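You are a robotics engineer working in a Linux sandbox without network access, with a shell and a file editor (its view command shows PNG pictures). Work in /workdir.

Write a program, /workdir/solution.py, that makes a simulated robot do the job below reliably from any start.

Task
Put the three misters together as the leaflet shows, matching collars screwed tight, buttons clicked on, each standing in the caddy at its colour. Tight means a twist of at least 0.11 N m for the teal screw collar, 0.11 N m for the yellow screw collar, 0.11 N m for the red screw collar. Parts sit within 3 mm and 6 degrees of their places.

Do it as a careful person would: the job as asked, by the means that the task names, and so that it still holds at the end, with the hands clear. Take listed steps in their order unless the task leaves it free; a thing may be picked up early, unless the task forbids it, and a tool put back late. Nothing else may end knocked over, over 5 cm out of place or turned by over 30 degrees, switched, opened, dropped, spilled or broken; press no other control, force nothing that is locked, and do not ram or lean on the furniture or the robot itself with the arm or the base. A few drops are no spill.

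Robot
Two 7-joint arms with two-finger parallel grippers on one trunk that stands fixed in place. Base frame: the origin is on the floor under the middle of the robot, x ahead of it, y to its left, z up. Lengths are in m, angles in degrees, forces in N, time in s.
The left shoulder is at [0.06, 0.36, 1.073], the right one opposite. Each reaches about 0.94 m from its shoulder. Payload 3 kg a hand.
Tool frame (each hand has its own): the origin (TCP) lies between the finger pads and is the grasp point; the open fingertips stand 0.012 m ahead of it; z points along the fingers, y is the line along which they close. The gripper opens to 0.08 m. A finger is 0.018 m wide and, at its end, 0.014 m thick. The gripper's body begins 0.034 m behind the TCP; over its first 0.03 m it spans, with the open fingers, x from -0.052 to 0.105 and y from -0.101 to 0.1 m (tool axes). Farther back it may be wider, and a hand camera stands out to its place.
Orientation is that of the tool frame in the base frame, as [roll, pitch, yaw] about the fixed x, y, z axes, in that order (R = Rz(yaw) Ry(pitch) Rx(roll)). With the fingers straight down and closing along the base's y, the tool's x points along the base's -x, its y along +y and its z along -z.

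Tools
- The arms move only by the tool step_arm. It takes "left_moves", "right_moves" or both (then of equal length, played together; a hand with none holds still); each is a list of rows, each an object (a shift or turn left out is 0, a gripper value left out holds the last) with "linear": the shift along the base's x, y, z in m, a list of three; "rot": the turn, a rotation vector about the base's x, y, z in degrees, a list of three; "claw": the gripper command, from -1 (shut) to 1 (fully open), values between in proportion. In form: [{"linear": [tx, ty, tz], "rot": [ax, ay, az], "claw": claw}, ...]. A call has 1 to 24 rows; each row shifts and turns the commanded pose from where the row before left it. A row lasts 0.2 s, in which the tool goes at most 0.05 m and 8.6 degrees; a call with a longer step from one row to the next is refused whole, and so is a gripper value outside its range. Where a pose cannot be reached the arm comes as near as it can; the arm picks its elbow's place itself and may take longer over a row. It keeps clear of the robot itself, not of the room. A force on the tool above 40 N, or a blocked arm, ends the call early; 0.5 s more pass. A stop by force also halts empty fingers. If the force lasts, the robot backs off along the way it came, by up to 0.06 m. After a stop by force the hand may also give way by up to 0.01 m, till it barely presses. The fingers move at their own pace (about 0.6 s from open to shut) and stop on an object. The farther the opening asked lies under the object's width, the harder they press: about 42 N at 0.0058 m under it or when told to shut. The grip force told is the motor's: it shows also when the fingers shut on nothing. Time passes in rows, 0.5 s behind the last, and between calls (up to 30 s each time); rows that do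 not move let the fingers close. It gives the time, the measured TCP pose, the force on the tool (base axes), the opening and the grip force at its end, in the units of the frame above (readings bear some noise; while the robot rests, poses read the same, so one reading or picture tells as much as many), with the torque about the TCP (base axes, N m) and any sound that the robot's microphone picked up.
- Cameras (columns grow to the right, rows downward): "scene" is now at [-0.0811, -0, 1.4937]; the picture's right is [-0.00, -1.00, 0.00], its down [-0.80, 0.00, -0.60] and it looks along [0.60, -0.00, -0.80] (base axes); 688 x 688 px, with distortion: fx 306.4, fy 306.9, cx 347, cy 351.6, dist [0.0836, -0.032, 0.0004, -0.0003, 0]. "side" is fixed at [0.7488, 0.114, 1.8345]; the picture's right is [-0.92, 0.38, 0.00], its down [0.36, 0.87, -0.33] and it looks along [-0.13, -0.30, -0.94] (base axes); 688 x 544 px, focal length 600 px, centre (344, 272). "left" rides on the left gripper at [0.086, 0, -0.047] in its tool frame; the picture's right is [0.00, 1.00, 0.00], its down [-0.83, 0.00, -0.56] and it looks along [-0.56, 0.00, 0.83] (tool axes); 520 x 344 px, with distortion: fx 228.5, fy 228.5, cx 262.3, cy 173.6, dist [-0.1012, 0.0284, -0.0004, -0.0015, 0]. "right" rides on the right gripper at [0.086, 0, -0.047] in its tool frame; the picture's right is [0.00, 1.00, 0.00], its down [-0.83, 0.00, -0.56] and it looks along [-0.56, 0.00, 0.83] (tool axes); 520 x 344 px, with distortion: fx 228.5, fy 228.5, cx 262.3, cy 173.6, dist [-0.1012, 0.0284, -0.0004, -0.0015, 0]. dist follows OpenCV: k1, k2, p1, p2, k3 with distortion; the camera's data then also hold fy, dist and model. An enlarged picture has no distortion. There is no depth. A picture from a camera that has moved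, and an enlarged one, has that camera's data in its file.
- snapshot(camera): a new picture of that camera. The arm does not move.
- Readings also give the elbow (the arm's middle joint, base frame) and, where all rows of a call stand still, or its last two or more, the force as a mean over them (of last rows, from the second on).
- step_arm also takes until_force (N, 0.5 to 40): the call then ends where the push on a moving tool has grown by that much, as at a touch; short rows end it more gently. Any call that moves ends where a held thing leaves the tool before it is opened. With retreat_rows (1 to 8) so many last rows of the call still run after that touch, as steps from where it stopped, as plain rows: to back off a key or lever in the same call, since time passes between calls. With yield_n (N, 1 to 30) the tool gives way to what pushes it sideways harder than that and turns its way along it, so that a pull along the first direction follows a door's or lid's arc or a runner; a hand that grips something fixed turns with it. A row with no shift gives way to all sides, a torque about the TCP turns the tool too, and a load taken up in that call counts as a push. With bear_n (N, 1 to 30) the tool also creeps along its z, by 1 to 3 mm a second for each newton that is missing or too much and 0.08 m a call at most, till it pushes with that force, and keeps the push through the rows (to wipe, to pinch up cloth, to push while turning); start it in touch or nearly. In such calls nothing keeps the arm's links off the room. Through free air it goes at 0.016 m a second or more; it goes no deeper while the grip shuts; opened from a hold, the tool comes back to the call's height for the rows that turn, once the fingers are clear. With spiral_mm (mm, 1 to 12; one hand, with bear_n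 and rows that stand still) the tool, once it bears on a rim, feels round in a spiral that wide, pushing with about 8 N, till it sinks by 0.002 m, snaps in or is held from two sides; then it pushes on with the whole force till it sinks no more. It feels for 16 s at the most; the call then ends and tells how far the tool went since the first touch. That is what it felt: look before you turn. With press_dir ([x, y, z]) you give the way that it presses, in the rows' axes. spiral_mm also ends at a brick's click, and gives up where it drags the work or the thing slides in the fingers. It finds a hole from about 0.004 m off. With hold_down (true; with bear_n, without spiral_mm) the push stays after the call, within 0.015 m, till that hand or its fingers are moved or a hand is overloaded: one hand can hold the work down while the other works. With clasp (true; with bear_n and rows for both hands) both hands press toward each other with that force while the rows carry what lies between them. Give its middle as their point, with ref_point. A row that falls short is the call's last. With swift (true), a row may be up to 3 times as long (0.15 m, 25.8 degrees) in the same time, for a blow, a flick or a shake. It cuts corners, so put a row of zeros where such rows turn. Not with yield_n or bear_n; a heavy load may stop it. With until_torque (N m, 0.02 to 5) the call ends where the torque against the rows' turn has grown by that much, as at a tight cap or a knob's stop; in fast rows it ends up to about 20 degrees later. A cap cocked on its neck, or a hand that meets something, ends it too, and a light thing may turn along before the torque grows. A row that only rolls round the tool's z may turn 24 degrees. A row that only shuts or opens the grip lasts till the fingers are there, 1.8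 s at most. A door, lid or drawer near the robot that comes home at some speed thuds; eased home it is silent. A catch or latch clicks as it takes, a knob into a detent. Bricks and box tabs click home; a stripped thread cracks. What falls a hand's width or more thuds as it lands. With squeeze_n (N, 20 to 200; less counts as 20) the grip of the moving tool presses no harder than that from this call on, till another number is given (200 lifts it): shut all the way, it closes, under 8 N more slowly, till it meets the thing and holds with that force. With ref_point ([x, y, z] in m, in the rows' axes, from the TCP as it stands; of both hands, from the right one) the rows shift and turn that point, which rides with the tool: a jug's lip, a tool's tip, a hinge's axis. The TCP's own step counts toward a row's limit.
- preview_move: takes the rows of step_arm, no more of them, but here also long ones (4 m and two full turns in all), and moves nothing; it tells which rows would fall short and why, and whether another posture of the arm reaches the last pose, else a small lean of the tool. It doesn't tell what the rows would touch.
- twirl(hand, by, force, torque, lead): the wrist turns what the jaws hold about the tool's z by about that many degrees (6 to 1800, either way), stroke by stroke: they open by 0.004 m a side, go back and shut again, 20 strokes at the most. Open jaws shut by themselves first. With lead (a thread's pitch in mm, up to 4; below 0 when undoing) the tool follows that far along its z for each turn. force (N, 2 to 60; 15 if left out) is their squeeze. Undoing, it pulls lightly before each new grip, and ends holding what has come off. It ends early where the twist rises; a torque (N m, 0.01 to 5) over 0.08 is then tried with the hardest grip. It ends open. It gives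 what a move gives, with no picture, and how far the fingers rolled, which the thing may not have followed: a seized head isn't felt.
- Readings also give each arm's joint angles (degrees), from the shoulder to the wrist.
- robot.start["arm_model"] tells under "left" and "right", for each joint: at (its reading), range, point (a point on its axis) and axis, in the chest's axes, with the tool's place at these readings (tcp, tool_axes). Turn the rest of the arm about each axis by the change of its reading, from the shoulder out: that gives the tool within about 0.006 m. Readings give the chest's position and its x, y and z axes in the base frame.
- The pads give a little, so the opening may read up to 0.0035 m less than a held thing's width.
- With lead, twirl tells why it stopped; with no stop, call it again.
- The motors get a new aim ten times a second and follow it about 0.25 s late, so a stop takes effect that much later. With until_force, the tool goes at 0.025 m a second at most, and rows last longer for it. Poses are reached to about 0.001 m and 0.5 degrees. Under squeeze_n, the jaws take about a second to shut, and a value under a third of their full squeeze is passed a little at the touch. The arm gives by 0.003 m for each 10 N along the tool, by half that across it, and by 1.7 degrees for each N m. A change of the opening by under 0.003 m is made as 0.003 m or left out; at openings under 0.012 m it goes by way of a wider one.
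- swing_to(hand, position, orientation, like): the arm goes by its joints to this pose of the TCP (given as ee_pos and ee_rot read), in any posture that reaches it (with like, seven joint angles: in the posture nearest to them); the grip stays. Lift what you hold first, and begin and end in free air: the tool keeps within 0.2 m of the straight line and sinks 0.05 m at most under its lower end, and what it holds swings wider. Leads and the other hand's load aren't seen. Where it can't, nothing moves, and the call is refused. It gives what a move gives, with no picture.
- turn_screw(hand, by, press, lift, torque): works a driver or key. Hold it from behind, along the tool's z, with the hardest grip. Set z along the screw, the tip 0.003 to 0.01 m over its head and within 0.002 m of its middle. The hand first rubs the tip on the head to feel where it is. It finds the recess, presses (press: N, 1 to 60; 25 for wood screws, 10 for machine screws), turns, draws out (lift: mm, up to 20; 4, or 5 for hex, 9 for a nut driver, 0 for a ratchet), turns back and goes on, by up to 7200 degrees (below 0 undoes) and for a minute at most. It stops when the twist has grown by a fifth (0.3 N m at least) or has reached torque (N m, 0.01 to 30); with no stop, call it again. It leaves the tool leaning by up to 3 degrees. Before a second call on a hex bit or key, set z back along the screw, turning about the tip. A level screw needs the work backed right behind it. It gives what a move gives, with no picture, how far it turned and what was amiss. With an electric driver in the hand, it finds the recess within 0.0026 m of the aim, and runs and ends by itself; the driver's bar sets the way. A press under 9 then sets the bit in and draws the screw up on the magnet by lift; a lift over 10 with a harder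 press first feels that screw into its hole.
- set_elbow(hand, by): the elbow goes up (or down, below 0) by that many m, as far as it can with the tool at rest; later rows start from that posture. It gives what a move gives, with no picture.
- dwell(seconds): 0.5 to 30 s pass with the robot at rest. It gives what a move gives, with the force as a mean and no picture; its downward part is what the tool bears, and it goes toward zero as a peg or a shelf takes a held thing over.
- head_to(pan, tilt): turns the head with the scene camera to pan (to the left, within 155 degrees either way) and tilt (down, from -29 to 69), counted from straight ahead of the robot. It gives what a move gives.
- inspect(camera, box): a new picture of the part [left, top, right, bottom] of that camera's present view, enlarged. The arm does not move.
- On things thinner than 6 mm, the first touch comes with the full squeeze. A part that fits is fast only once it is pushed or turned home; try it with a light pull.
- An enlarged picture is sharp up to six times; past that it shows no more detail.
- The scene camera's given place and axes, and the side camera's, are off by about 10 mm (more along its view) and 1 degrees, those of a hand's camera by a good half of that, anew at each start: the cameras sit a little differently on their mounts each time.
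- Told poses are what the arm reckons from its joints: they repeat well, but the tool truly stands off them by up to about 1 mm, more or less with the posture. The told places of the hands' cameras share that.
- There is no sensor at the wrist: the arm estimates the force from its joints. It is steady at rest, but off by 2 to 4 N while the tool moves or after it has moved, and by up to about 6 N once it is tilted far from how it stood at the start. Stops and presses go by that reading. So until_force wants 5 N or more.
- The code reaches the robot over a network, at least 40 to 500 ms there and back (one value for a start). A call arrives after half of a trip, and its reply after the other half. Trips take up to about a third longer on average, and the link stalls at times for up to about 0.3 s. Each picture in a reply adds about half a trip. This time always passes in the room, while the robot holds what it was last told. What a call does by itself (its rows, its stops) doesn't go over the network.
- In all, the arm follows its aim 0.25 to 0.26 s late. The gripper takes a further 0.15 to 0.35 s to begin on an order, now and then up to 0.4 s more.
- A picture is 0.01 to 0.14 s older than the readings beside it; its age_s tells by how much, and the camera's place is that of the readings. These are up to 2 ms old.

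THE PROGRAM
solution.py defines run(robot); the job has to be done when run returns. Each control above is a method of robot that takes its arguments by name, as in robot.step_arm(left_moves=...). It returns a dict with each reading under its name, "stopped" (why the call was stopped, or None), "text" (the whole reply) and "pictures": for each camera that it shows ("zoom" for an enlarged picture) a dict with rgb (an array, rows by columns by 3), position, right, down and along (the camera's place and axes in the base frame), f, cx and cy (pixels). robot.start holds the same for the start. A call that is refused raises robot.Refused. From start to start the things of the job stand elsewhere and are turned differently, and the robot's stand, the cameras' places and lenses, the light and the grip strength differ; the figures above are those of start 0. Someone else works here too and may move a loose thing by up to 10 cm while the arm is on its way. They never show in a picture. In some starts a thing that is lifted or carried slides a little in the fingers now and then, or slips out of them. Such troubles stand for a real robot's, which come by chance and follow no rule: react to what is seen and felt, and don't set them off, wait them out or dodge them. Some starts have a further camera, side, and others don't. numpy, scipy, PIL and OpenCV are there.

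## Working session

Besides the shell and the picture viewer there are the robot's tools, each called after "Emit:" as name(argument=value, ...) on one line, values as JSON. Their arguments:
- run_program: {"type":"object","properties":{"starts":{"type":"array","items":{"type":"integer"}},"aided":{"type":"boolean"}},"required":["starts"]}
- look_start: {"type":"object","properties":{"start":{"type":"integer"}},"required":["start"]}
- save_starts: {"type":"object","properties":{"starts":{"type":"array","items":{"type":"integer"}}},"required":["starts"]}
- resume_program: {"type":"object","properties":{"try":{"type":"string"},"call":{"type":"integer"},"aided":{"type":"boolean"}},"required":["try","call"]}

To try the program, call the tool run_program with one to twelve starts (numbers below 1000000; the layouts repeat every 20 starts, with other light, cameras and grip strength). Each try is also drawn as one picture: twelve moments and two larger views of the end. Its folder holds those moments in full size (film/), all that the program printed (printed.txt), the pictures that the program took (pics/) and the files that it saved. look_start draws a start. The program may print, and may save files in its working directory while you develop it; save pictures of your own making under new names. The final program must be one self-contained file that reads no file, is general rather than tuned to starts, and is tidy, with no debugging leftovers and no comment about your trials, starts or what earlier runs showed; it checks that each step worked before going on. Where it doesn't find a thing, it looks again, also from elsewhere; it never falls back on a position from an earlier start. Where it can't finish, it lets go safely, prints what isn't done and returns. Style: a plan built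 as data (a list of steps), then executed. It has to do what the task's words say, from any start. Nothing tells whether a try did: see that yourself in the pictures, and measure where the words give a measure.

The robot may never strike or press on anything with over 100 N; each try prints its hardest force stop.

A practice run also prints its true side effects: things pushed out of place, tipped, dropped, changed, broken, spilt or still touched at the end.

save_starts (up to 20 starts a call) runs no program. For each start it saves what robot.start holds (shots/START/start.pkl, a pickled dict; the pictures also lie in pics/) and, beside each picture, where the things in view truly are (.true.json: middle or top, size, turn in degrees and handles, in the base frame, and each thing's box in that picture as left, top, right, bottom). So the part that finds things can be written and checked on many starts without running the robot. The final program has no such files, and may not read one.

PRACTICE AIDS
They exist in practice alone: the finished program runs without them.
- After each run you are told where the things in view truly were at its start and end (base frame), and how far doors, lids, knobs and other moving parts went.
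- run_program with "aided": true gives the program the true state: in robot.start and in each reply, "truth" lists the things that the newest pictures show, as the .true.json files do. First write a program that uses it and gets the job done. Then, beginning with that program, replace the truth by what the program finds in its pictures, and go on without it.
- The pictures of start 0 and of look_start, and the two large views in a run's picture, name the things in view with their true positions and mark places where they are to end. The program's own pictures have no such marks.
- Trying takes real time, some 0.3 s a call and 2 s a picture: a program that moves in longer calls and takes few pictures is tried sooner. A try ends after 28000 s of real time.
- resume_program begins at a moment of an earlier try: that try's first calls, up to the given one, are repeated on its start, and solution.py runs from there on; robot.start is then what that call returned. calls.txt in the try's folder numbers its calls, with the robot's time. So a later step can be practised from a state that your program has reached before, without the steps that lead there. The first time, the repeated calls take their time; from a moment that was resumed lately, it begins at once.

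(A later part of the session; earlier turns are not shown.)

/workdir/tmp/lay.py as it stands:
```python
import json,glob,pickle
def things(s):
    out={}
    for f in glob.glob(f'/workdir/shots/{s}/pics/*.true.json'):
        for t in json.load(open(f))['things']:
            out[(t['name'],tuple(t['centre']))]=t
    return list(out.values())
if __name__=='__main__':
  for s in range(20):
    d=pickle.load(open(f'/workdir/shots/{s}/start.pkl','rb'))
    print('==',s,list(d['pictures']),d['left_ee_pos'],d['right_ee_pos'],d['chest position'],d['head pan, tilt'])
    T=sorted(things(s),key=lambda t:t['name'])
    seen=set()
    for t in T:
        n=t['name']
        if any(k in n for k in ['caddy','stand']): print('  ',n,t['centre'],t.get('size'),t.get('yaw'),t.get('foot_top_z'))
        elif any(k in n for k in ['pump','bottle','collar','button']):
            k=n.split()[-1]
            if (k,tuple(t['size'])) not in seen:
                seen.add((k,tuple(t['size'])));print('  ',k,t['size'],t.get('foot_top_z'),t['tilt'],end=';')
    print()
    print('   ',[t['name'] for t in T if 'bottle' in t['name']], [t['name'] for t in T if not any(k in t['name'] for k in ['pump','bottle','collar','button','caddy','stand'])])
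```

```bash
cd /workdir; cat > tmp/plot.py <<'E'
import sys; sys.path.insert(0,'tmp')
from lay import things
import numpy as np, cv2
W=np.full((4*360,5*360,3),255,np.uint8)
S=420
for s in range(20):
    im=np.full((360,360,3),255,np.uint8)
    P=lambda x,y:(int(180-y*S),int(350-(x-0.2)*S))
    for x in np.arange(.2,1.1,.1): cv2.line(im,P(x,-1),P(x,1),(230,230,230))
    for y in np.arange(-.4,.5,.1): cv2.line(im,P(0,y),P(2,y),(230,230,230) if abs(y)>.01 else (180,180,180))
    for t in things(s):
        n=t['name'];x,y,z=t['centre']
        col=(0,0,220) if 'red' in n else (160,160,0) if 'teal' in n else (0,190,230) if 'yellow' in n else (60,60,60)
        if 'caddy' in n or 'stand' in n:
            a=np.radians(t['yaw']);u=np.array([np.cos(a),np.sin(a)]);v=np.array([-u[1],u[0]])
            pts=[np.array([x,y])+i*u*t['size'][0]/2+j*v*t['size'][1]/2 for i,j in[(1,1),(1,-1),(-1,-1),(-1,1)]]
            cv2.polylines(im,[np.array([P(*p) for p in pts])],True,(40,90,150))
        elif 'size' in t and t['size'][0]<.1: cv2.circle(im,P(x,y),int(t['size'][0]/2*S),col,-1 if ('bottle' in n or 'button' in n) else 2)
        else: cv2.putText(im,n[:8],P(x,y),0,.35,(0,0,0))
    cv2.putText(im,str(s),(5,20),0,.7,(0,0,0)); cv2.rectangle(im,(0,0),(359,359),(0,0,0))
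    W[s//5*360:s//5*360+360,s%5*360:s%5*360+360]=im
cv2.imwrite('tmp/lay.png',W)
E
python3 tmp/plot.py
cat > solution.py <<'E'
import numpy as np
from scipy.spatial.transform import Rotation as Ro
from PIL import Image
def run(robot):
    st={'r':robot.start}
    def move(hand,p,R):
        r=st['r']
        p0=np.array(r[hand+'_ee_pos']);R0=Ro.from_euler('xyz',r[hand+'_ee_rot'],degrees=True)
        d=np.array(p)-p0; w=(Ro.from_matrix(R)*R0.inv()).as_rotvec(degrees=True)
        n=int(max(np.linalg.norm(d)/.04,np.linalg.norm(w)/8))+1
        rows=[dict(linear=list(d/n),rot=list(w/n))]*n
        while rows:
            r=robot.step_arm(**{hand+'_moves':rows[:24]}); rows=rows[24:]
        st['r']=r
        print(r['text'], list(r['pictures']))
    def down(yaw,tilt=0):
        return (Ro.from_euler('z',yaw,degrees=True)*Ro.from_euler('y',-tilt,degrees=True)).as_matrix()@np.diag([1,-1,-1.])
    move('right',[0.45,-0.35,1.15],down(0))
    move('left',[0.56,-0.06,1.06],down(-35,30))
    for c in ['left','right','scene']:
        r=robot.snapshot(camera=c)
    r=robot.inspect(camera='left',box=[130,20,390,200])
    print(r['text'])
    print({k:v for k,v in r['pictures']['zoom'].items() if k!='rgb'},r['pictures']['zoom']['rgb'].shape)
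    r=robot.inspect(camera='scene',box=[370,150,520,300])
    r=robot.inspect(camera='side',box=[0,190,290,340])
    r=robot.inspect(camera='side',box=[350,350,550,520])
E
```

```text
(no output)
```

View /workdir/tmp/lay.png

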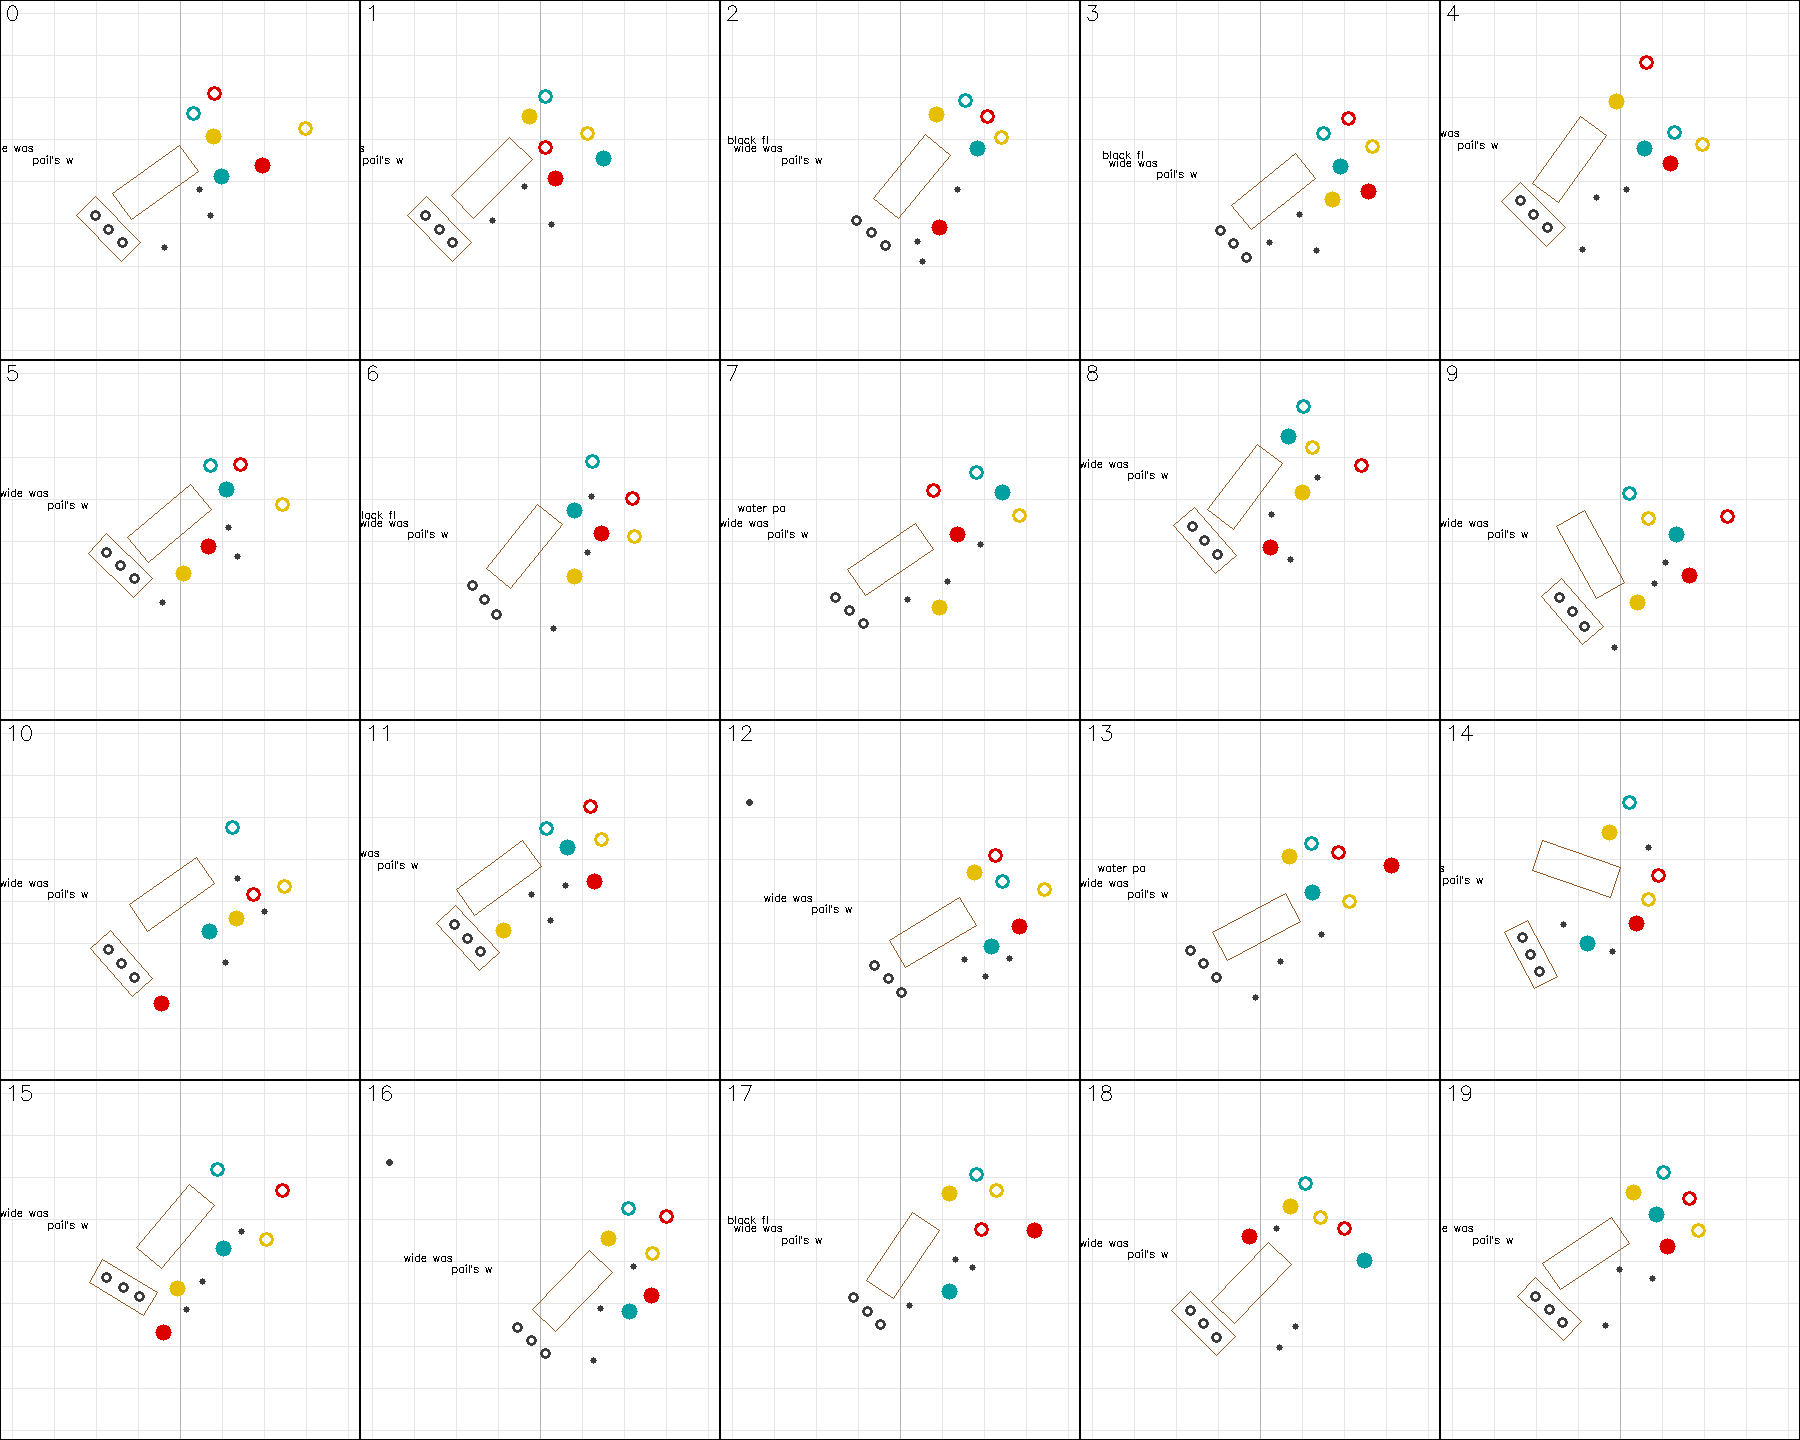

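Emit:
run_program(starts=[0], aided=true)

```text
start 0: the program ran to its end; ended at 13 s after 9 calls; force stops 0; side effects: none; picture: runs/002_start0/film.png
truly, at the start (base frame, m): wooden caddy middle [0.599, 0.058, 0.816], turned -54.0 degrees; teal mister bottle middle [0.613, -0.099, 0.849], turned 159.0 degrees; spray pump middle [0.456, 0.138, 0.867], turned -45.0 degrees; yellow mister bottle middle [0.708, -0.079, 0.849], turned 116.0 degrees; spray pump middle [0.488, 0.17, 0.867], turned -45.0 degrees; red mister bottle middle [0.639, -0.196, 0.849], turned 98.0 degrees; spray pump middle [0.52, 0.202, 0.867], turned -45.0 degrees; teal screw collar middle [0.762, -0.031, 0.808], turned -20.0 degrees; spray button middle [0.521, -0.072, 0.807], turned -177.0 degrees; yellow screw collar middle [0.728, -0.299, 0.808], turned -101.0 degrees; spray button middle [0.444, 0.037, 0.807], turned 100.0 degrees; red screw collar middle [0.81, -0.081, 0.808], turned -57.0 degrees; spray button middle [0.582, -0.047, 0.807], turned -78.0 degrees; drying stand middle [0.488, 0.17, 0.85], turned 45.0 degrees; pail's wire loop middle [0.645, 0.352, 0.898], turned to -0.0 degrees (shut 0.0, open 85.0); wide wash brush middle [0.672, 0.467, 0.901], turned -55.0 degrees
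truly, at the end (base frame, m): wooden caddy middle [0.599, 0.058, 0.816], turned -54.0 degrees; teal mister bottle middle [0.613, -0.099, 0.849], turned 159.0 degrees; spray pump middle [0.456, 0.138, 0.867], turned -45.0 degrees; yellow mister bottle middle [0.708, -0.079, 0.849], turned 116.0 degrees; spray pump middle [0.488, 0.17, 0.867], turned -45.0 degrees; red mister bottle middle [0.639, -0.196, 0.849], turned 98.0 degrees; spray pump middle [0.52, 0.202, 0.867], turned -45.0 degrees; teal screw collar middle [0.762, -0.031, 0.808], turned -20.0 degrees; spray button middle [0.521, -0.072, 0.807], turned -177.0 degrees; yellow screw collar middle [0.728, -0.299, 0.808], turned -101.0 degrees; spray button middle [0.444, 0.037, 0.807], turned 100.0 degrees; red screw collar middle [0.81, -0.081, 0.808], turned -57.0 degrees; spray button middle [0.582, -0.047, 0.807], turned -78.0 degrees; drying stand middle [0.488, 0.17, 0.85], turned 45.0 degrees
truly, parts that move: pail's wire loop turns from 0 (shut) to 85 (open) degrees: -0 at the start, -0 to -0 on the way, -0 at the end
time_s: 5.3
left_ee_pos: [0.5137, 0.2141, 1.1314]
left_ee_rot: [-180.0, 0.1, 180.0]
left_wrist_force: [1.8, -0.6, 0.0]
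left_ft_torque: [0.08, 0.29, -0.03]
left_opening: 0.0801
left_grip_force: 0.0
left_joint angles: [8.9, -14.6, 8.2, 125.6, 2.2, 68.9, 16.1]
left_elbow: [0.0571, 0.348, 1.399]
right_ee_pos: [0.4507, -0.3494, 1.1487]
right_ee_rot: [-179.9, -0.1, -0.2]
right_wrist_force: [-0.3, -0.8, 1.3]
right_ft_torque: [0.05, -0.14, -0.23]
right_opening: 0.0801
right_grip_force: 0.1
right_joint angles: [-107.4, -98.9, 44.8, 128.5, 65.8, 130.2, 119.1]
right_elbow: [0.2118, -0.0707, 1.0819]
right joints allow a turn about the tool's z of: [0.0, -360.0]
chest position: [-0.0002, 0.0002, 1.0731]
chest axes: [[1.0, 0.0001, 0.0003], [-0.0001, 1.0, -0.0002], [-0.0003, 0.0002, 1.0]]
head pan, tilt: [0.0, 53.3] []
time_s: 10.7
left_ee_pos: [0.5526, -0.0168, 1.0698]
left_ee_rot: [-174.0, -26.8, -60.2]
left_wrist_force: [1.1, -0.3, 1.0]
left_ft_torque: [0.17, 0.34, -0.02]
left_opening: 0.0801
left_grip_force: 0.1
left_joint angles: [-61.5, -43.2, 87.3, 120.1, 69.8, 51.6, 114.8]
left_elbow: [0.031, 0.1332, 1.3061]
left hand out of reach, approached as far as the arm can: row 17 (row 17: the arm would meet the other arm; short by 0.015 m and 8.0 degrees)
right_ee_pos: [0.45, -0.3501, 1.1496]
right_ee_rot: [-179.8, 0.0, -0.2]
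right_wrist_force: [0.6, -0.4, -0.3]
right_ft_torque: [0.05, 0.09, -0.16]
right_opening: 0.0801
right_grip_force: 0.0
right_joint angles: [-107.4, -98.6, 44.8, 128.4, 65.5, 130.2, 118.9]
right_elbow: [0.212, -0.0711, 1.0839]
left joints allow a turn about the tool's z of: [350.0, 0.0]
chest position: [0.0001, 0.0, 1.0731]
chest axes: [[1.0, 0.0, 0.0], [0.0, 1.0, 0.0], [0.0, 0.0, 1.0]]
head pan, tilt: [0.0, 53.3] []
1.80 times; it has an f, cx and cy of its own
{'position': array([ 0.5756, -0.0668,  1.1502]), 'right': array([-0.8406, -0.5334, -0.0935]), 'down': array([-0.5414,  0.8312,  0.1263]), 'along': array([ 0.0103,  0.1568, -0.9876]), 'f': 412.3, 'cx': 263.4, 'cy': 297.2, 'age_s': 0.132} (347, 520, 3)
```

```bash
cd /workdir; ls -R runs/002_start0 | head -60; cat runs/002_start0/calls.txt
```

```text
runs/002_start0:
calls.txt
film
film.png
pics
printed.txt
solution.py

runs/002_start0/film:
00_0s.png
01_0s.png
02_5s.png
03_5s.png
04_5s.png
05_11s.png
06_11s.png
07_11s.png
08_11s.png
09_11s.png
10_13s.png
11_13s.png

runs/002_start0/pics:
000_left.json
000_left.png
000_right.json
000_right.png
000_scene.json
000_scene.png
000_side.json
000_side.png
005_left.json
005_left.png
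006_right.json
006_right.png
007_scene.json
007_scene.png
008_zoom.json
008_zoom.png
009_zoom.json
009_zoom.png
010_zoom.json
010_zoom.png
011_zoom.json
011_zoom.png
1 5.3 s step_arm
2 10.7 s step_arm
3 10.9 s snapshot
4 11.2 s snapshot
5 11.5 s snapshot
6 11.8 s inspect
7 12.1 s inspect
8 12.3 s inspect
9 12.6 s inspect
```

View /workdir/runs/002_start0/film.png

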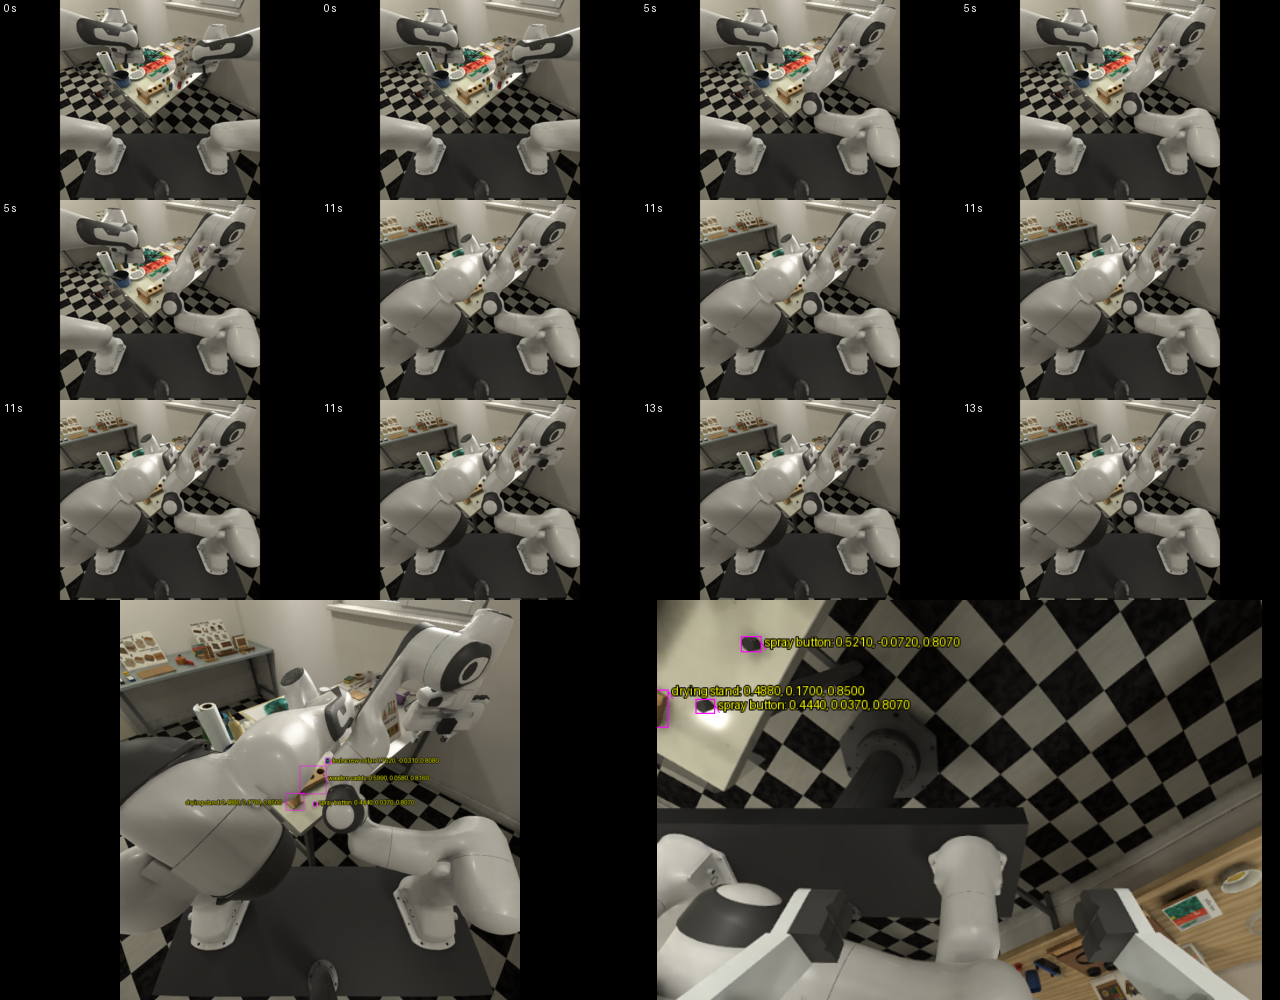

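```bash
cd /workdir; cat > solution.py <<'E'
import numpy as np
from scipy.spatial.transform import Rotation as Ro
from PIL import Image
def run(robot):
    st={'r':robot.start}
    def move(hand,p,R):
        r=st['r']
        p0=np.array(r[hand+'_ee_pos']);R0=Ro.from_euler('xyz',r[hand+'_ee_rot'],degrees=True)
        d=np.array(p)-p0; w=(Ro.from_matrix(R)*R0.inv()).as_rotvec(degrees=True)
        n=int(max(np.linalg.norm(d)/.04,np.linalg.norm(w)/8))+1
        rows=[dict(linear=list(d/n),rot=list(w/n))]*n
        while rows:
            r=robot.step_arm(**{hand+'_moves':rows[:24]}); rows=rows[24:]
        st['r']=r
        print(r['text'], list(r['pictures']))
    def down(yaw,tilt=0):
        return (Ro.from_euler('z',yaw,degrees=True)*Ro.from_euler('y',-tilt,degrees=True)).as_matrix()@np.diag([-1,1,-1.])
    def zoom(c,p,half):
        r=robot.snapshot(camera=c); P=r['pictures'][c]
        d=np.array(p)-P['position']; z=d@P['along']; u=P['cx']+P['f']*(d@P['right'])/z; v=P['cy']+P['f']*(d@P['down'])/z
        h=half/z*P['f']
        r=robot.inspect(camera=c,box=[int(u-h*1.5),int(v-h),int(u+h*1.5),int(v+h)]); print(r['text'])
    move('right',[0.68,-0.44,1.10],down(40,25))
    r=robot.snapshot(camera='right')
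    for b in [[100,30,280,150],[240,30,420,150],[100,130,280,250],[240,130,420,250]]:
        robot.inspect(camera='right',box=b)
    move('right',[0.55,-0.35,1.10],down(40,0))
    move('right',[0.60,-0.11,0.98],down(40,0))
    zoom('right',[0.613,-0.099,0.87],.035)
    zoom('right',[0.582,-0.047,0.81],.025)
    zoom('right',[0.599,0.058,0.83],.07)
    move('right',[0.77,-0.09,0.95],down(40,0))
    zoom('right',[0.81,-0.081,0.81],.025)
    move('right',[0.55,-0.35,1.10],down(40,0))
    move('left',[0.50,0.16,0.99],down(-45,0))
    zoom('left',[0.488,0.17,0.9],.04)
    move('left',[0.45,0.21,0.97],down(-45,20))
    zoom('left',[0.488,0.17,0.87],.06)
E
```

```text
(no output)
```

Emit:
run_program(starts=[0])

```text
start 0: the program ran to its end; ended at 18 s after 24 calls; force stops 0; side effects: none; picture: runs/003_start0/film.png
truly, at the start (base frame, m): wooden caddy middle [0.599, 0.058, 0.816], turned -54.0 degrees; teal mister bottle middle [0.613, -0.099, 0.849], turned 159.0 degrees; spray pump middle [0.456, 0.138, 0.867], turned -45.0 degrees; yellow mister bottle middle [0.708, -0.079, 0.849], turned 116.0 degrees; spray pump middle [0.488, 0.17, 0.867], turned -45.0 degrees; red mister bottle middle [0.639, -0.196, 0.849], turned 98.0 degrees; spray pump middle [0.52, 0.202, 0.867], turned -45.0 degrees; teal screw collar middle [0.762, -0.031, 0.808], turned -20.0 degrees; spray button middle [0.521, -0.072, 0.807], turned -177.0 degrees; yellow screw collar middle [0.728, -0.299, 0.808], turned -101.0 degrees; spray button middle [0.444, 0.037, 0.807], turned 100.0 degrees; red screw collar middle [0.81, -0.081, 0.808], turned -57.0 degrees; spray button middle [0.582, -0.047, 0.807], turned -78.0 degrees; drying stand middle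 [0.488, 0.17, 0.85], turned 45.0 degrees; pail's wire loop middle [0.645, 0.352, 0.898], turned to -0.0 degrees (shut 0.0, open 85.0); wide wash brush middle [0.672, 0.467, 0.901], turned -55.0 degrees
truly, at the end (base frame, m): wooden caddy middle [0.599, 0.058, 0.816], turned -54.0 degrees; teal mister bottle middle [0.613, -0.099, 0.849], turned 159.0 degrees; spray pump middle [0.456, 0.138, 0.867], turned -45.0 degrees; yellow mister bottle middle [0.708, -0.079, 0.849], turned 116.0 degrees; spray pump middle [0.488, 0.17, 0.867], turned -45.0 degrees; red mister bottle middle [0.639, -0.196, 0.849], turned 98.0 degrees; spray pump middle [0.52, 0.202, 0.867], turned -45.0 degrees; teal screw collar middle [0.762, -0.031, 0.808], turned -20.0 degrees; spray button middle [0.521, -0.072, 0.807], turned -177.0 degrees; yellow screw collar middle [0.728, -0.299, 0.808], turned -101.0 degrees; spray button middle [0.444, 0.037, 0.807], turned 100.0 degrees; red screw collar middle [0.81, -0.081, 0.808], turned -57.0 degrees; spray button middle [0.582, -0.047, 0.807], turned -78.0 degrees; drying stand middle [0.488, 0.17, 0.85], turned 45.0 degrees; water pail middle [0.709, 0.423, 0.856], turned 135.0 degrees
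truly, parts that move: pail's wire loop turns from 0 (shut) to 85 (open) degrees: -0 at the start, -0 to -0 on the way, -0 at the end
own
time_s: 13.8
left_ee_pos: [0.5139, 0.2134, 1.1311]
left_ee_rot: [-180.0, 0.0, 179.9]
left_wrist_force: [1.1, 0.0, 0.3]
left_ft_torque: [0.14, 0.18, 0.03]
left_opening: 0.0801
left_grip_force: 0.0
left_joint angles: [8.9, -14.6, 8.3, 125.5, 2.2, 68.9, 16.0]
left_elbow: [0.0581, 0.3481, 1.3991]
right_ee_pos: [0.5499, -0.35, 1.0992]
right_ee_rot: [-179.8, 0.1, -139.9]
right_wrist_force: [0.3, -1.5, 1.2]
right_ft_torque: [0.2, -0.05, -0.25]
right_opening: 0.0801
right_grip_force: 0.0
right_joint angles: [3.1, -11.1, -1.8, 127.0, -0.4, 63.9, -38.6]
right_elbow: [0.0801, -0.3621, 1.3992]
right joints allow a turn about the tool's z of: [160.0, -170.0]
chest position: [-0.0001, -0.0001, 1.0731]
chest axes: [[1.0, -0.0002, 0.0001], [0.0002, 1.0, 0.0001], [-0.0001, -0.0001, 1.0]]
head pan, tilt: [0.0, 53.3] []
time_s: 15.7
left_ee_pos: [0.5007, 0.16, 0.9899]
left_ee_rot: [179.8, 0.1, 135.0]
left_wrist_force: [0.8, -0.7, 1.8]
left_ft_torque: [0.17, 0.2, 0.02]
left_opening: 0.0801
left_grip_force: 0.1
left_joint angles: [15.2, -4.8, 9.2, 137.1, 0.8, 47.4, -21.1]
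left_elbow: [0.1099, 0.333, 1.395]
right_ee_pos: [0.5497, -0.3496, 1.099]
right_ee_rot: [-179.7, 0.0, -139.9]
right_wrist_force: [0.7, -0.9, 1.8]
right_ft_torque: [0.1, 0.1, -0.13]
right_opening: 0.0801
right_grip_force: 0.0
right_joint angles: [3.1, -11.1, -1.7, 127.0, -0.6, 63.9, -38.5]
right_elbow: [0.08, -0.361, 1.3991]
left joints allow a turn about the tool's z of: [190.0, -140.0]
chest position: [-0.0, 0.0, 1.0731]
chest axes: [[1.0, 0.0, 0.0001], [0.0, 1.0, 0.0], [-0.0001, 0.0, 1.0]]
head pan, tilt: [0.0, 53.3] []
2.79 times; it has an f, cx and cy of its own
time_s: 17.6
left_ee_pos: [0.4487, 0.2102, 0.9701]
left_ee_rot: [-179.9, 20.2, 134.9]
left_wrist_force: [1.8, -0.2, 1.2]
left_ft_torque: [0.21, 0.14, 0.23]
left_opening: 0.0801
left_grip_force: 0.2
left_joint angles: [21.7, -19.0, 0.0, 161.8, 23.9, 20.1, -44.7]
left_elbow: [0.037, 0.369, 1.3991]
right_ee_pos: [0.5501, -0.3492, 1.0985]
right_ee_rot: [-179.8, 0.0, -139.8]
right_wrist_force: [-0.4, -0.4, -0.1]
right_ft_torque: [0.11, -0.18, -0.2]
right_opening: 0.0801
right_grip_force: 0.1
right_joint angles: [3.1, -11.1, -1.7, 127.0, -0.5, 63.9, -38.5]
right_elbow: [0.08, -0.361, 1.3991]
left joints allow a turn about the tool's z of: [230.0, -190.0]
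chest position: [0.0001, -0.0001, 1.0731]
chest axes: [[1.0, 0.0001, 0.0], [-0.0001, 1.0, 0.0001], [0.0, -0.0001, 1.0]]
head pan, tilt: [0.0, 53.3] []
2.33 times; it has an f, cx and cy of its own
```

```bash
cd /workdir; ls runs/003_start0/pics/*.png; cat > tmp/mont.py <<'E'
import sys
from PIL import Image, ImageDraw
def mont(files,out,cols=3,rot=False,scale=1):
    ims=[Image.open(f).convert('RGB') for f in files]
    if rot: ims=[i.rotate(180) for i in ims]
    ims=[i.resize((int(i.width*scale),int(i.height*scale)),Image.LANCZOS) for i in ims]
    w=max(i.width for i in ims);h=max(i.height for i in ims)
    W=Image.new('RGB',(w*min(cols,len(ims)),h*((len(ims)+cols-1)//cols)))
    for k,i in enumerate(ims):
        ImageDraw.Draw(i).text((3,3),files[k].split('/')[-1],fill=(255,0,255))
        W.paste(i,(k%cols*w,k//cols*h))
    W.save(out)
if __name__=='__main__':
    mont(sys.argv[5:],sys.argv[1],int(sys.argv[2]),sys.argv[3]=='1',float(sys.argv[4]))
E
F=($(ls runs/003_start0/pics/*.png | tail -n +5)); python3 tmp/mont.py tmp/a.png 3 1 1 ${F[@]:0:5};  python3 tmp/mont.py tmp/b.png 3 1 1 ${F[@]:5}
```

```text
runs/003_start0/pics/000_left.png
runs/003_start0/pics/000_right.png
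runs/003_start0/pics/000_scene.png
runs/003_start0/pics/000_side.png
runs/003_start0/pics/002_right.png
runs/003_start0/pics/003_zoom.png
runs/003_start0/pics/004_zoom.png
runs/003_start0/pics/005_zoom.png
runs/003_start0/pics/006_zoom.png
runs/003_start0/pics/010_right.png
runs/003_start0/pics/011_zoom.png
runs/003_start0/pics/012_right.png
runs/003_start0/pics/013_zoom.png
runs/003_start0/pics/014_right.png
runs/003_start0/pics/015_zoom.png
runs/003_start0/pics/018_right.png
runs/003_start0/pics/019_zoom.png
runs/003_start0/pics/023_left.png
runs/003_start0/pics/024_zoom.png
runs/003_start0/pics/026_left.png
runs/003_start0/pics/027_zoom.png
```

View /workdir/tmp/a.png

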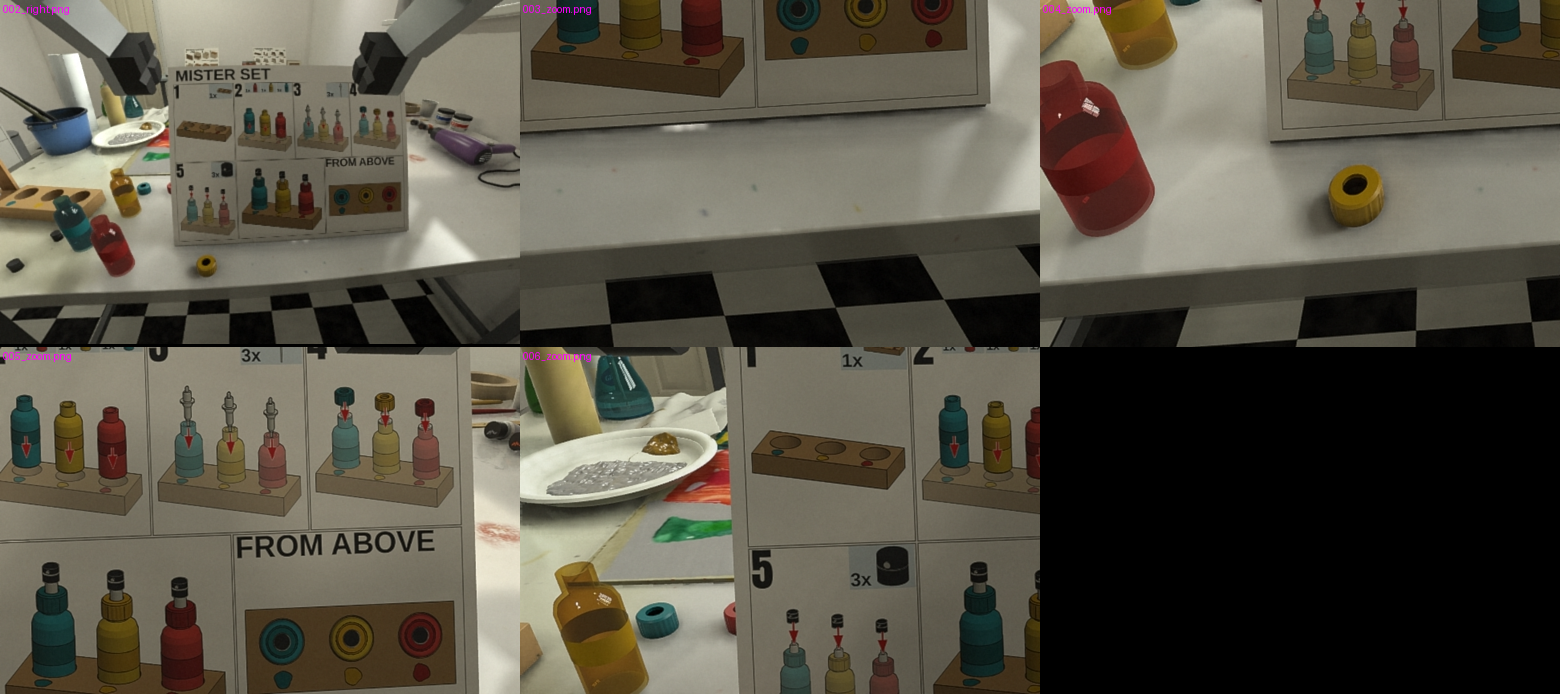

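View /workdir/tmp/b.png

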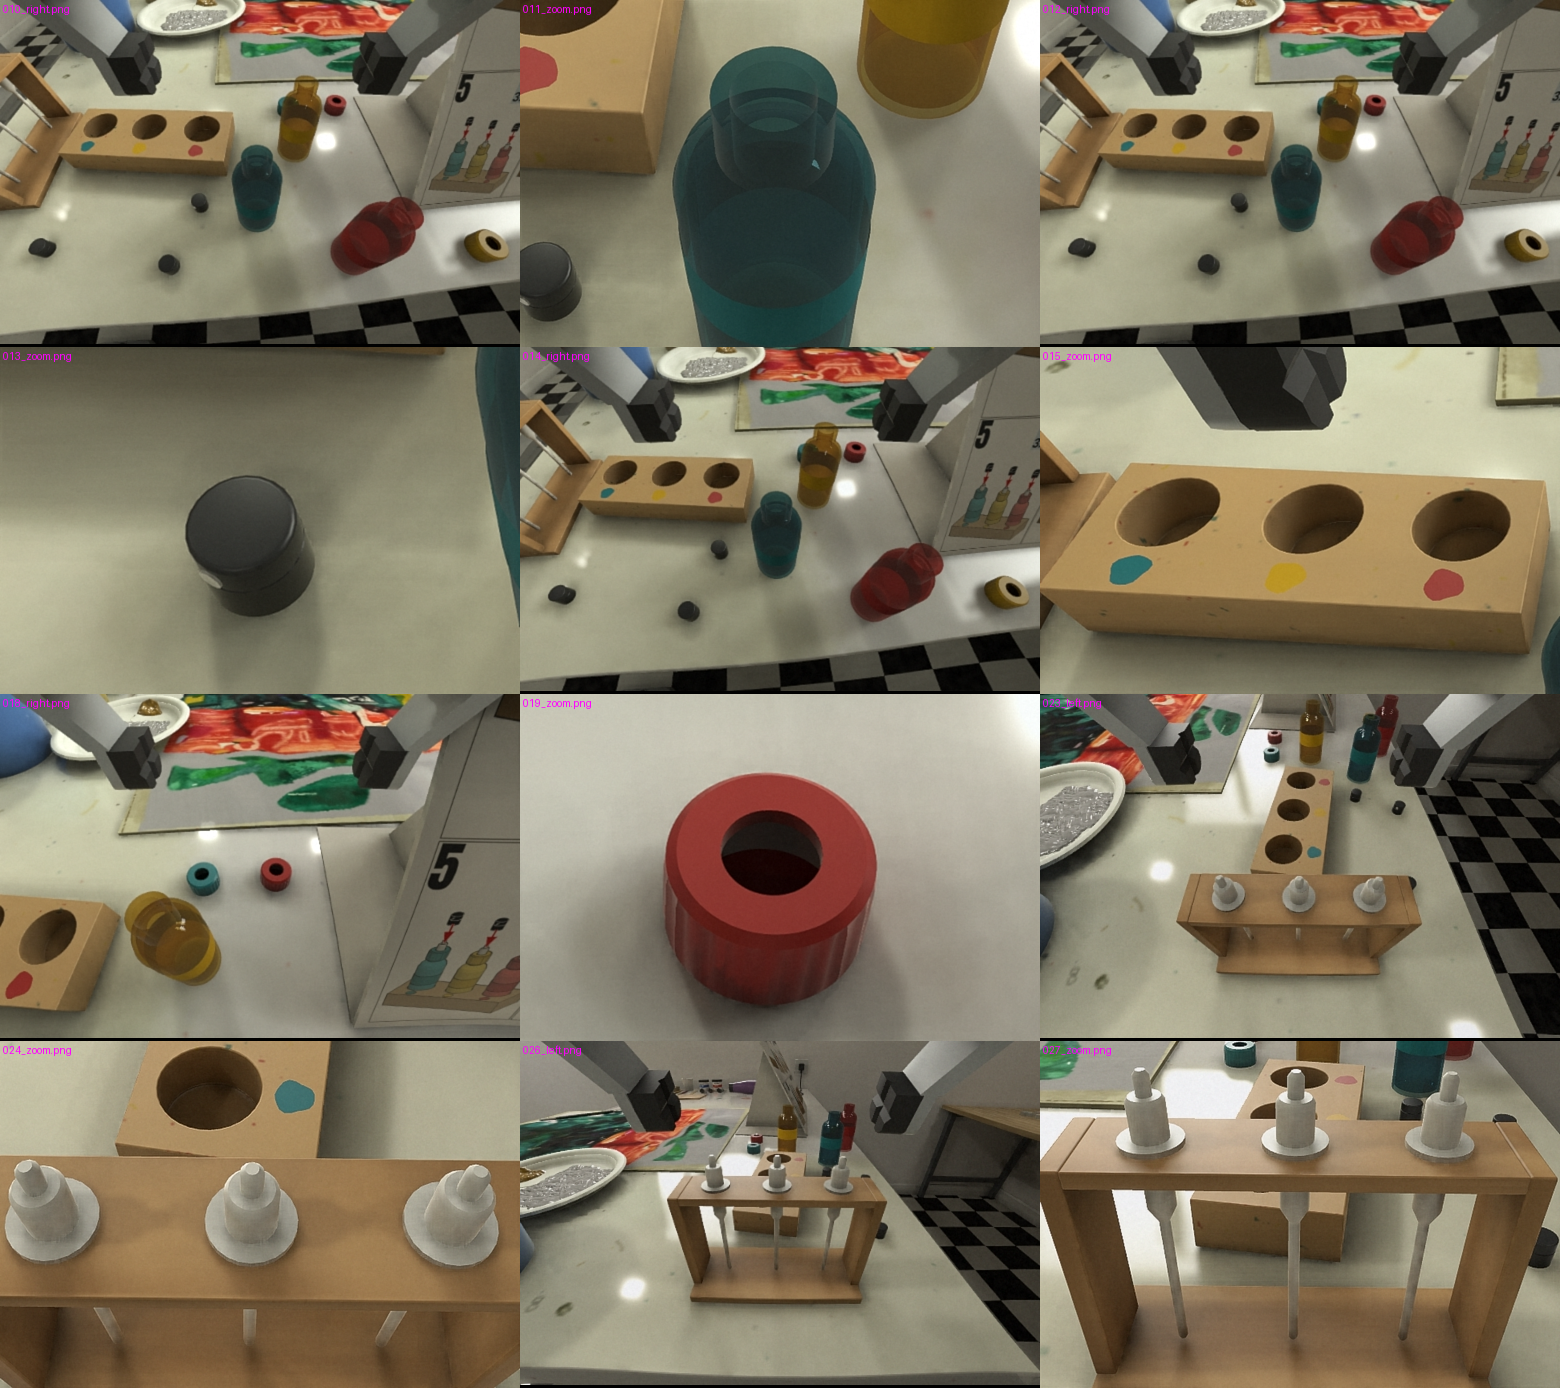

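```bash
cd /workdir; cat > tmp/head.py <<'E'
import numpy as np, pickle
from scipy.spatial.transform import Rotation as Ro
from PIL import Image
class B:
    def __init__(s,robot): s.robot=robot; s.r=robot.start; s.log=[]; s.truth=robot.start.get('truth')
    def call(s,name,**k):
        r=getattr(s.robot,name)(**k)
        if 'left_ee_pos' in r: s.r=r
        if r.get('stopped'): print('STOP',name,r['stopped'])
        return r
    def pose(s,h): return np.array(s.r[h+'_ee_pos']),Ro.from_euler('xyz',s.r[h+'_ee_rot'],degrees=True).as_matrix()
    def move(s,hand,p,R=None,claw=None,step=.04,rstep=8,**k):
        p0,R0=s.pose(hand)
        if R is None: R=R0
        d=np.array(p)-p0; w=Ro.from_matrix(R@R0.T).as_rotvec(degrees=True)
        n=int(max(np.linalg.norm(d)/step,np.linalg.norm(w)/rstep))+1
        row=dict(linear=list(d/n),rot=list(w/n))
        if claw is not None: row['claw']=claw
        rows=[row]*n
        while rows:
            r=s.call('step_arm',**{hand+'_moves':rows[:24]},**k); rows=rows[24:]
            if r.get('stopped'): break
        if 'reach' in r['text']: print([l for l in r['text'].split('\n') if 'reach' in l])
        return r
    def claw(s,hand,w,**k): return s.call('step_arm',**{hand+'_moves':[dict(claw=float(np.clip(w/.04-1,-1,1)))]},**k)
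    def snap(s,c,tag=''):
        r=s.call('snapshot',camera=c); s.P=r['pictures'][c]; s.keep(s.P,c,tag); return s.P
    def keep(s,P,c,tag):
        s.log.append(dict(P,cam=c,tag=tag,left=s.pose('left'),right_=s.pose('right'),open=(s.r['left_opening'],s.r['right_opening'])))
    def zoom(s,c,p,half,tag='',snap=True,asp=1.5):
        P=s.snap(c) if snap else s.P
        d=np.array(p)-P['position']; z=d@P['along']; x=(d@P['right'])/z; y=(d@P['down'])/z
        k=P.get('dist',[0,0]); r2=x*x+y*y; g=1+k[0]*r2+k[1]*r2*r2
        u=P['cx']+P['f']*x*g; v=P['cy']+P['f']*y*g
        h=half/z*P['f']
        r=s.call('inspect',camera=c,box=[int(u-h*asp),int(v-h),int(u+h*asp),int(v+h)]); s.keep(r['pictures']['zoom'],c,tag or 'zoom'); return r['pictures']['zoom']
    def show(s,h,tag=''):
        r=s.r; print(tag,'t',r['time_s'],r[h+'_ee_pos'],r[h+'_ee_rot'],'F',r[h+'_wrist_force'],'T',r[h+'_ft_torque'],'o',r[h+'_opening'],r[h+'_grip_force'],r.get('stopped'))
        std=('time_s','left_','right_','chest','head','left joints','right joints')
        ex=[l for l in r['text'].split('\n') if not l.startswith(std)]
        if ex: print('   ',ex)
    def save(s): pickle.dump(s.log,open('log.pkl','wb'))
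def down(yaw,tilt=0):
    return (Ro.from_euler('z',yaw,degrees=True)*Ro.from_euler('y',-tilt,degrees=True)).as_matrix()@np.diag([-1,1,-1.])
E
cat tmp/head.py > solution.py; cat >> solution.py <<'E'
def run(robot):
    b=B(robot)
    b.move('left',[0.45,0.45,1.15])
    b.move('right',[0.72,-0.42,1.10],down(40,25))
    b.snap('right')
    for bx in [[100,30,230,120],[200,30,330,120],[100,100,230,190],[200,100,330,190],[280,30,410,120]]:
        r=b.call('inspect',camera='right',box=bx)
    b.move('right',[0.55,-0.3,1.2],down(0,0))
    b.call('head_to',pan=0,tilt=22)
    C=b.snap('scene')['position']
    p=np.array([0.55,-0.0,1.25]); d=p-C; t=np.degrees(np.arctan2(-d[2],d[0]))
    for a in [0,-90,0,90,180]:
        R=down(0,-t)@Ro.from_euler('z',-a,degrees=True).as_matrix()
        b.move('right',p,R); b.show('right',a)
        b.zoom('scene',p-R[:,2]*.08,.13,'hand%d'%a,asp=1)
        b.zoom('scene',p-R[:,2]*.02,.06,'fing%d'%a,snap=False,asp=1)
        if a==0: b.claw('right',.02)
    b.move('right',p,down(90,0)); b.move('right',[0.55,-0.3,1.2],down(0,0))
    for w in [.08,.04,.0]:
        b.claw('right',w); b.snap('right','own')
        r=b.call('inspect',camera='right',box=[130,200,390,344])
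    b.save()
E
```

```text
(no output)
```

Emit:
run_program(starts=[0], aided=true)

```text
start 0: the program ran to its end; ended at 47 s after 44 calls; force stops 0; side effects: none; picture: runs/004_start0/film.png
truly, at the start (base frame, m): wooden caddy middle [0.599, 0.058, 0.816], turned -54.0 degrees; teal mister bottle middle [0.613, -0.099, 0.849], turned 159.0 degrees; spray pump middle [0.456, 0.138, 0.867], turned -45.0 degrees; yellow mister bottle middle [0.708, -0.079, 0.849], turned 116.0 degrees; spray pump middle [0.488, 0.17, 0.867], turned -45.0 degrees; red mister bottle middle [0.639, -0.196, 0.849], turned 98.0 degrees; spray pump middle [0.52, 0.202, 0.867], turned -45.0 degrees; teal screw collar middle [0.762, -0.031, 0.808], turned -20.0 degrees; spray button middle [0.521, -0.072, 0.807], turned -177.0 degrees; yellow screw collar middle [0.728, -0.299, 0.808], turned -101.0 degrees; spray button middle [0.444, 0.037, 0.807], turned 100.0 degrees; red screw collar middle [0.81, -0.081, 0.808], turned -57.0 degrees; spray button middle [0.582, -0.047, 0.807], turned -78.0 degrees; drying stand middle [0.488, 0.17, 0.85], turned 45.0 degrees; pail's wire loop middle [0.645, 0.352, 0.898], turned to -0.0 degrees (shut 0.0, open 85.0); wide wash brush middle [0.672, 0.467, 0.901], turned -55.0 degrees
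truly, at the end (base frame, m): wooden caddy middle [0.599, 0.058, 0.816], turned -54.0 degrees; teal mister bottle middle [0.613, -0.099, 0.849], turned 159.0 degrees; spray pump middle [0.456, 0.138, 0.867], turned -45.0 degrees; yellow mister bottle middle [0.708, -0.079, 0.849], turned 116.0 degrees; spray pump middle [0.488, 0.17, 0.867], turned -45.0 degrees; red mister bottle middle [0.639, -0.196, 0.849], turned 98.0 degrees; spray pump middle [0.52, 0.202, 0.867], turned -45.0 degrees; teal screw collar middle [0.762, -0.031, 0.808], turned -20.0 degrees; spray button middle [0.521, -0.072, 0.807], turned -177.0 degrees; yellow screw collar middle [0.728, -0.299, 0.808], turned -101.0 degrees; spray button middle [0.444, 0.037, 0.807], turned 100.0 degrees; red screw collar middle [0.81, -0.081, 0.808], turned -57.0 degrees; spray button middle [0.582, -0.047, 0.807], turned -78.0 degrees; pail's wire loop middle [0.645, 0.352, 0.898], turned to -0.0 degrees (shut 0.0, open 85.0); wide wash brush middle [0.672, 0.467, 0.901], turned -55.0 degrees; black flat brush middle [0.691, 0.481, 0.902], turned -48.0 degrees
truly, parts that move: pail's wire loop turns from 0 (shut) to 85 (open) degrees: -0 at the start, -0 to -0 on the way, -0 at the end
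0 t 14.2 [0.549, -0.0009, 1.2507] [180.0, -25.9, -179.9] F [-1.2, -1.2, 0.8] T [0.11, -0.22, -0.12] o 0.0801 0.0 None
-90 t 20.8 [0.5496, -0.0003, 1.2495] [-154.1, -0.1, 90.2] F [-1.3, 0.7, -1.3] T [0.11, -0.24, -0.1] o 0.0198 0.1 None
0 t 25.0 [0.5496, -0.0006, 1.2498] [180.0, -26.0, -179.7] F [-1.3, -0.6, -0.9] T [-0.05, -0.26, -0.24] o 0.0198 0.1 None
90 t 30.1 [0.5503, -0.0006, 1.2491] [154.0, 0.1, -89.9] F [0.6, -1.3, -0.3] T [0.13, -0.19, -0.18] o 0.0198 0.1 None
180 t 34.1 [0.5496, -0.0001, 1.2511] [-180.0, 26.0, -0.2] F [-1.2, -0.9, -1.2] T [0.15, -0.26, -0.16] o 0.0198 0.1 None
```

```bash
cd /workdir; ls runs/004_start0; cat > tmp/m1.py <<'E'
import pickle,numpy as np,cv2
L=pickle.load(open('runs/004_start0/log.pkl','rb'))
def proj(P,X):
    d=np.array(X)-P['position']; z=d@P['along']; return (int(round(P['cx']+P['f']*(d@P['right'])/z)),int(round(P['cy']+P['f']*(d@P['down'])/z)))
out={'hand':[],'fing':[]}
for P in L:
    if P['tag'][:4] in out:
        im=P['rgb'][:,:,::-1].copy(); p,R=P['right_']
        ax=0 if abs(R[:,0]@P['right'])>.5 else 1
        st=.02 if P['tag'][:4]=='hand' else .01
        for z in np.arange(-.2,.021,st):
            for u in np.arange(-.12,.121,st):
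                c=proj(P,p+R[:,2]*z+R[:,ax]*u); cv2.circle(im,c,3 if abs(u)+abs(z)<1e-6 else 1,(0,0,255),-1)
        cv2.putText(im,P['tag'],(5,20),0,.6,(255,0,255)); out[P['tag'][:4]].append(im)
for k,v in out.items():
    v=[cv2.resize(i,(688,688)) for i in v]
    cv2.imwrite(f'tmp/{k}.png',np.vstack([np.hstack([v[0],v[1]]),np.hstack([v[3],v[4]])]))
E
python3 tmp/m1.py; F=($(ls runs/004_start0/pics/*zoom.png)); python3 tmp/mont.py tmp/a.png 3 1 1 ${F[@]:0:3} ${F[@]: -3}
```

```text
calls.txt
film
film.png
log.pkl
pics
printed.txt
solution.py
```

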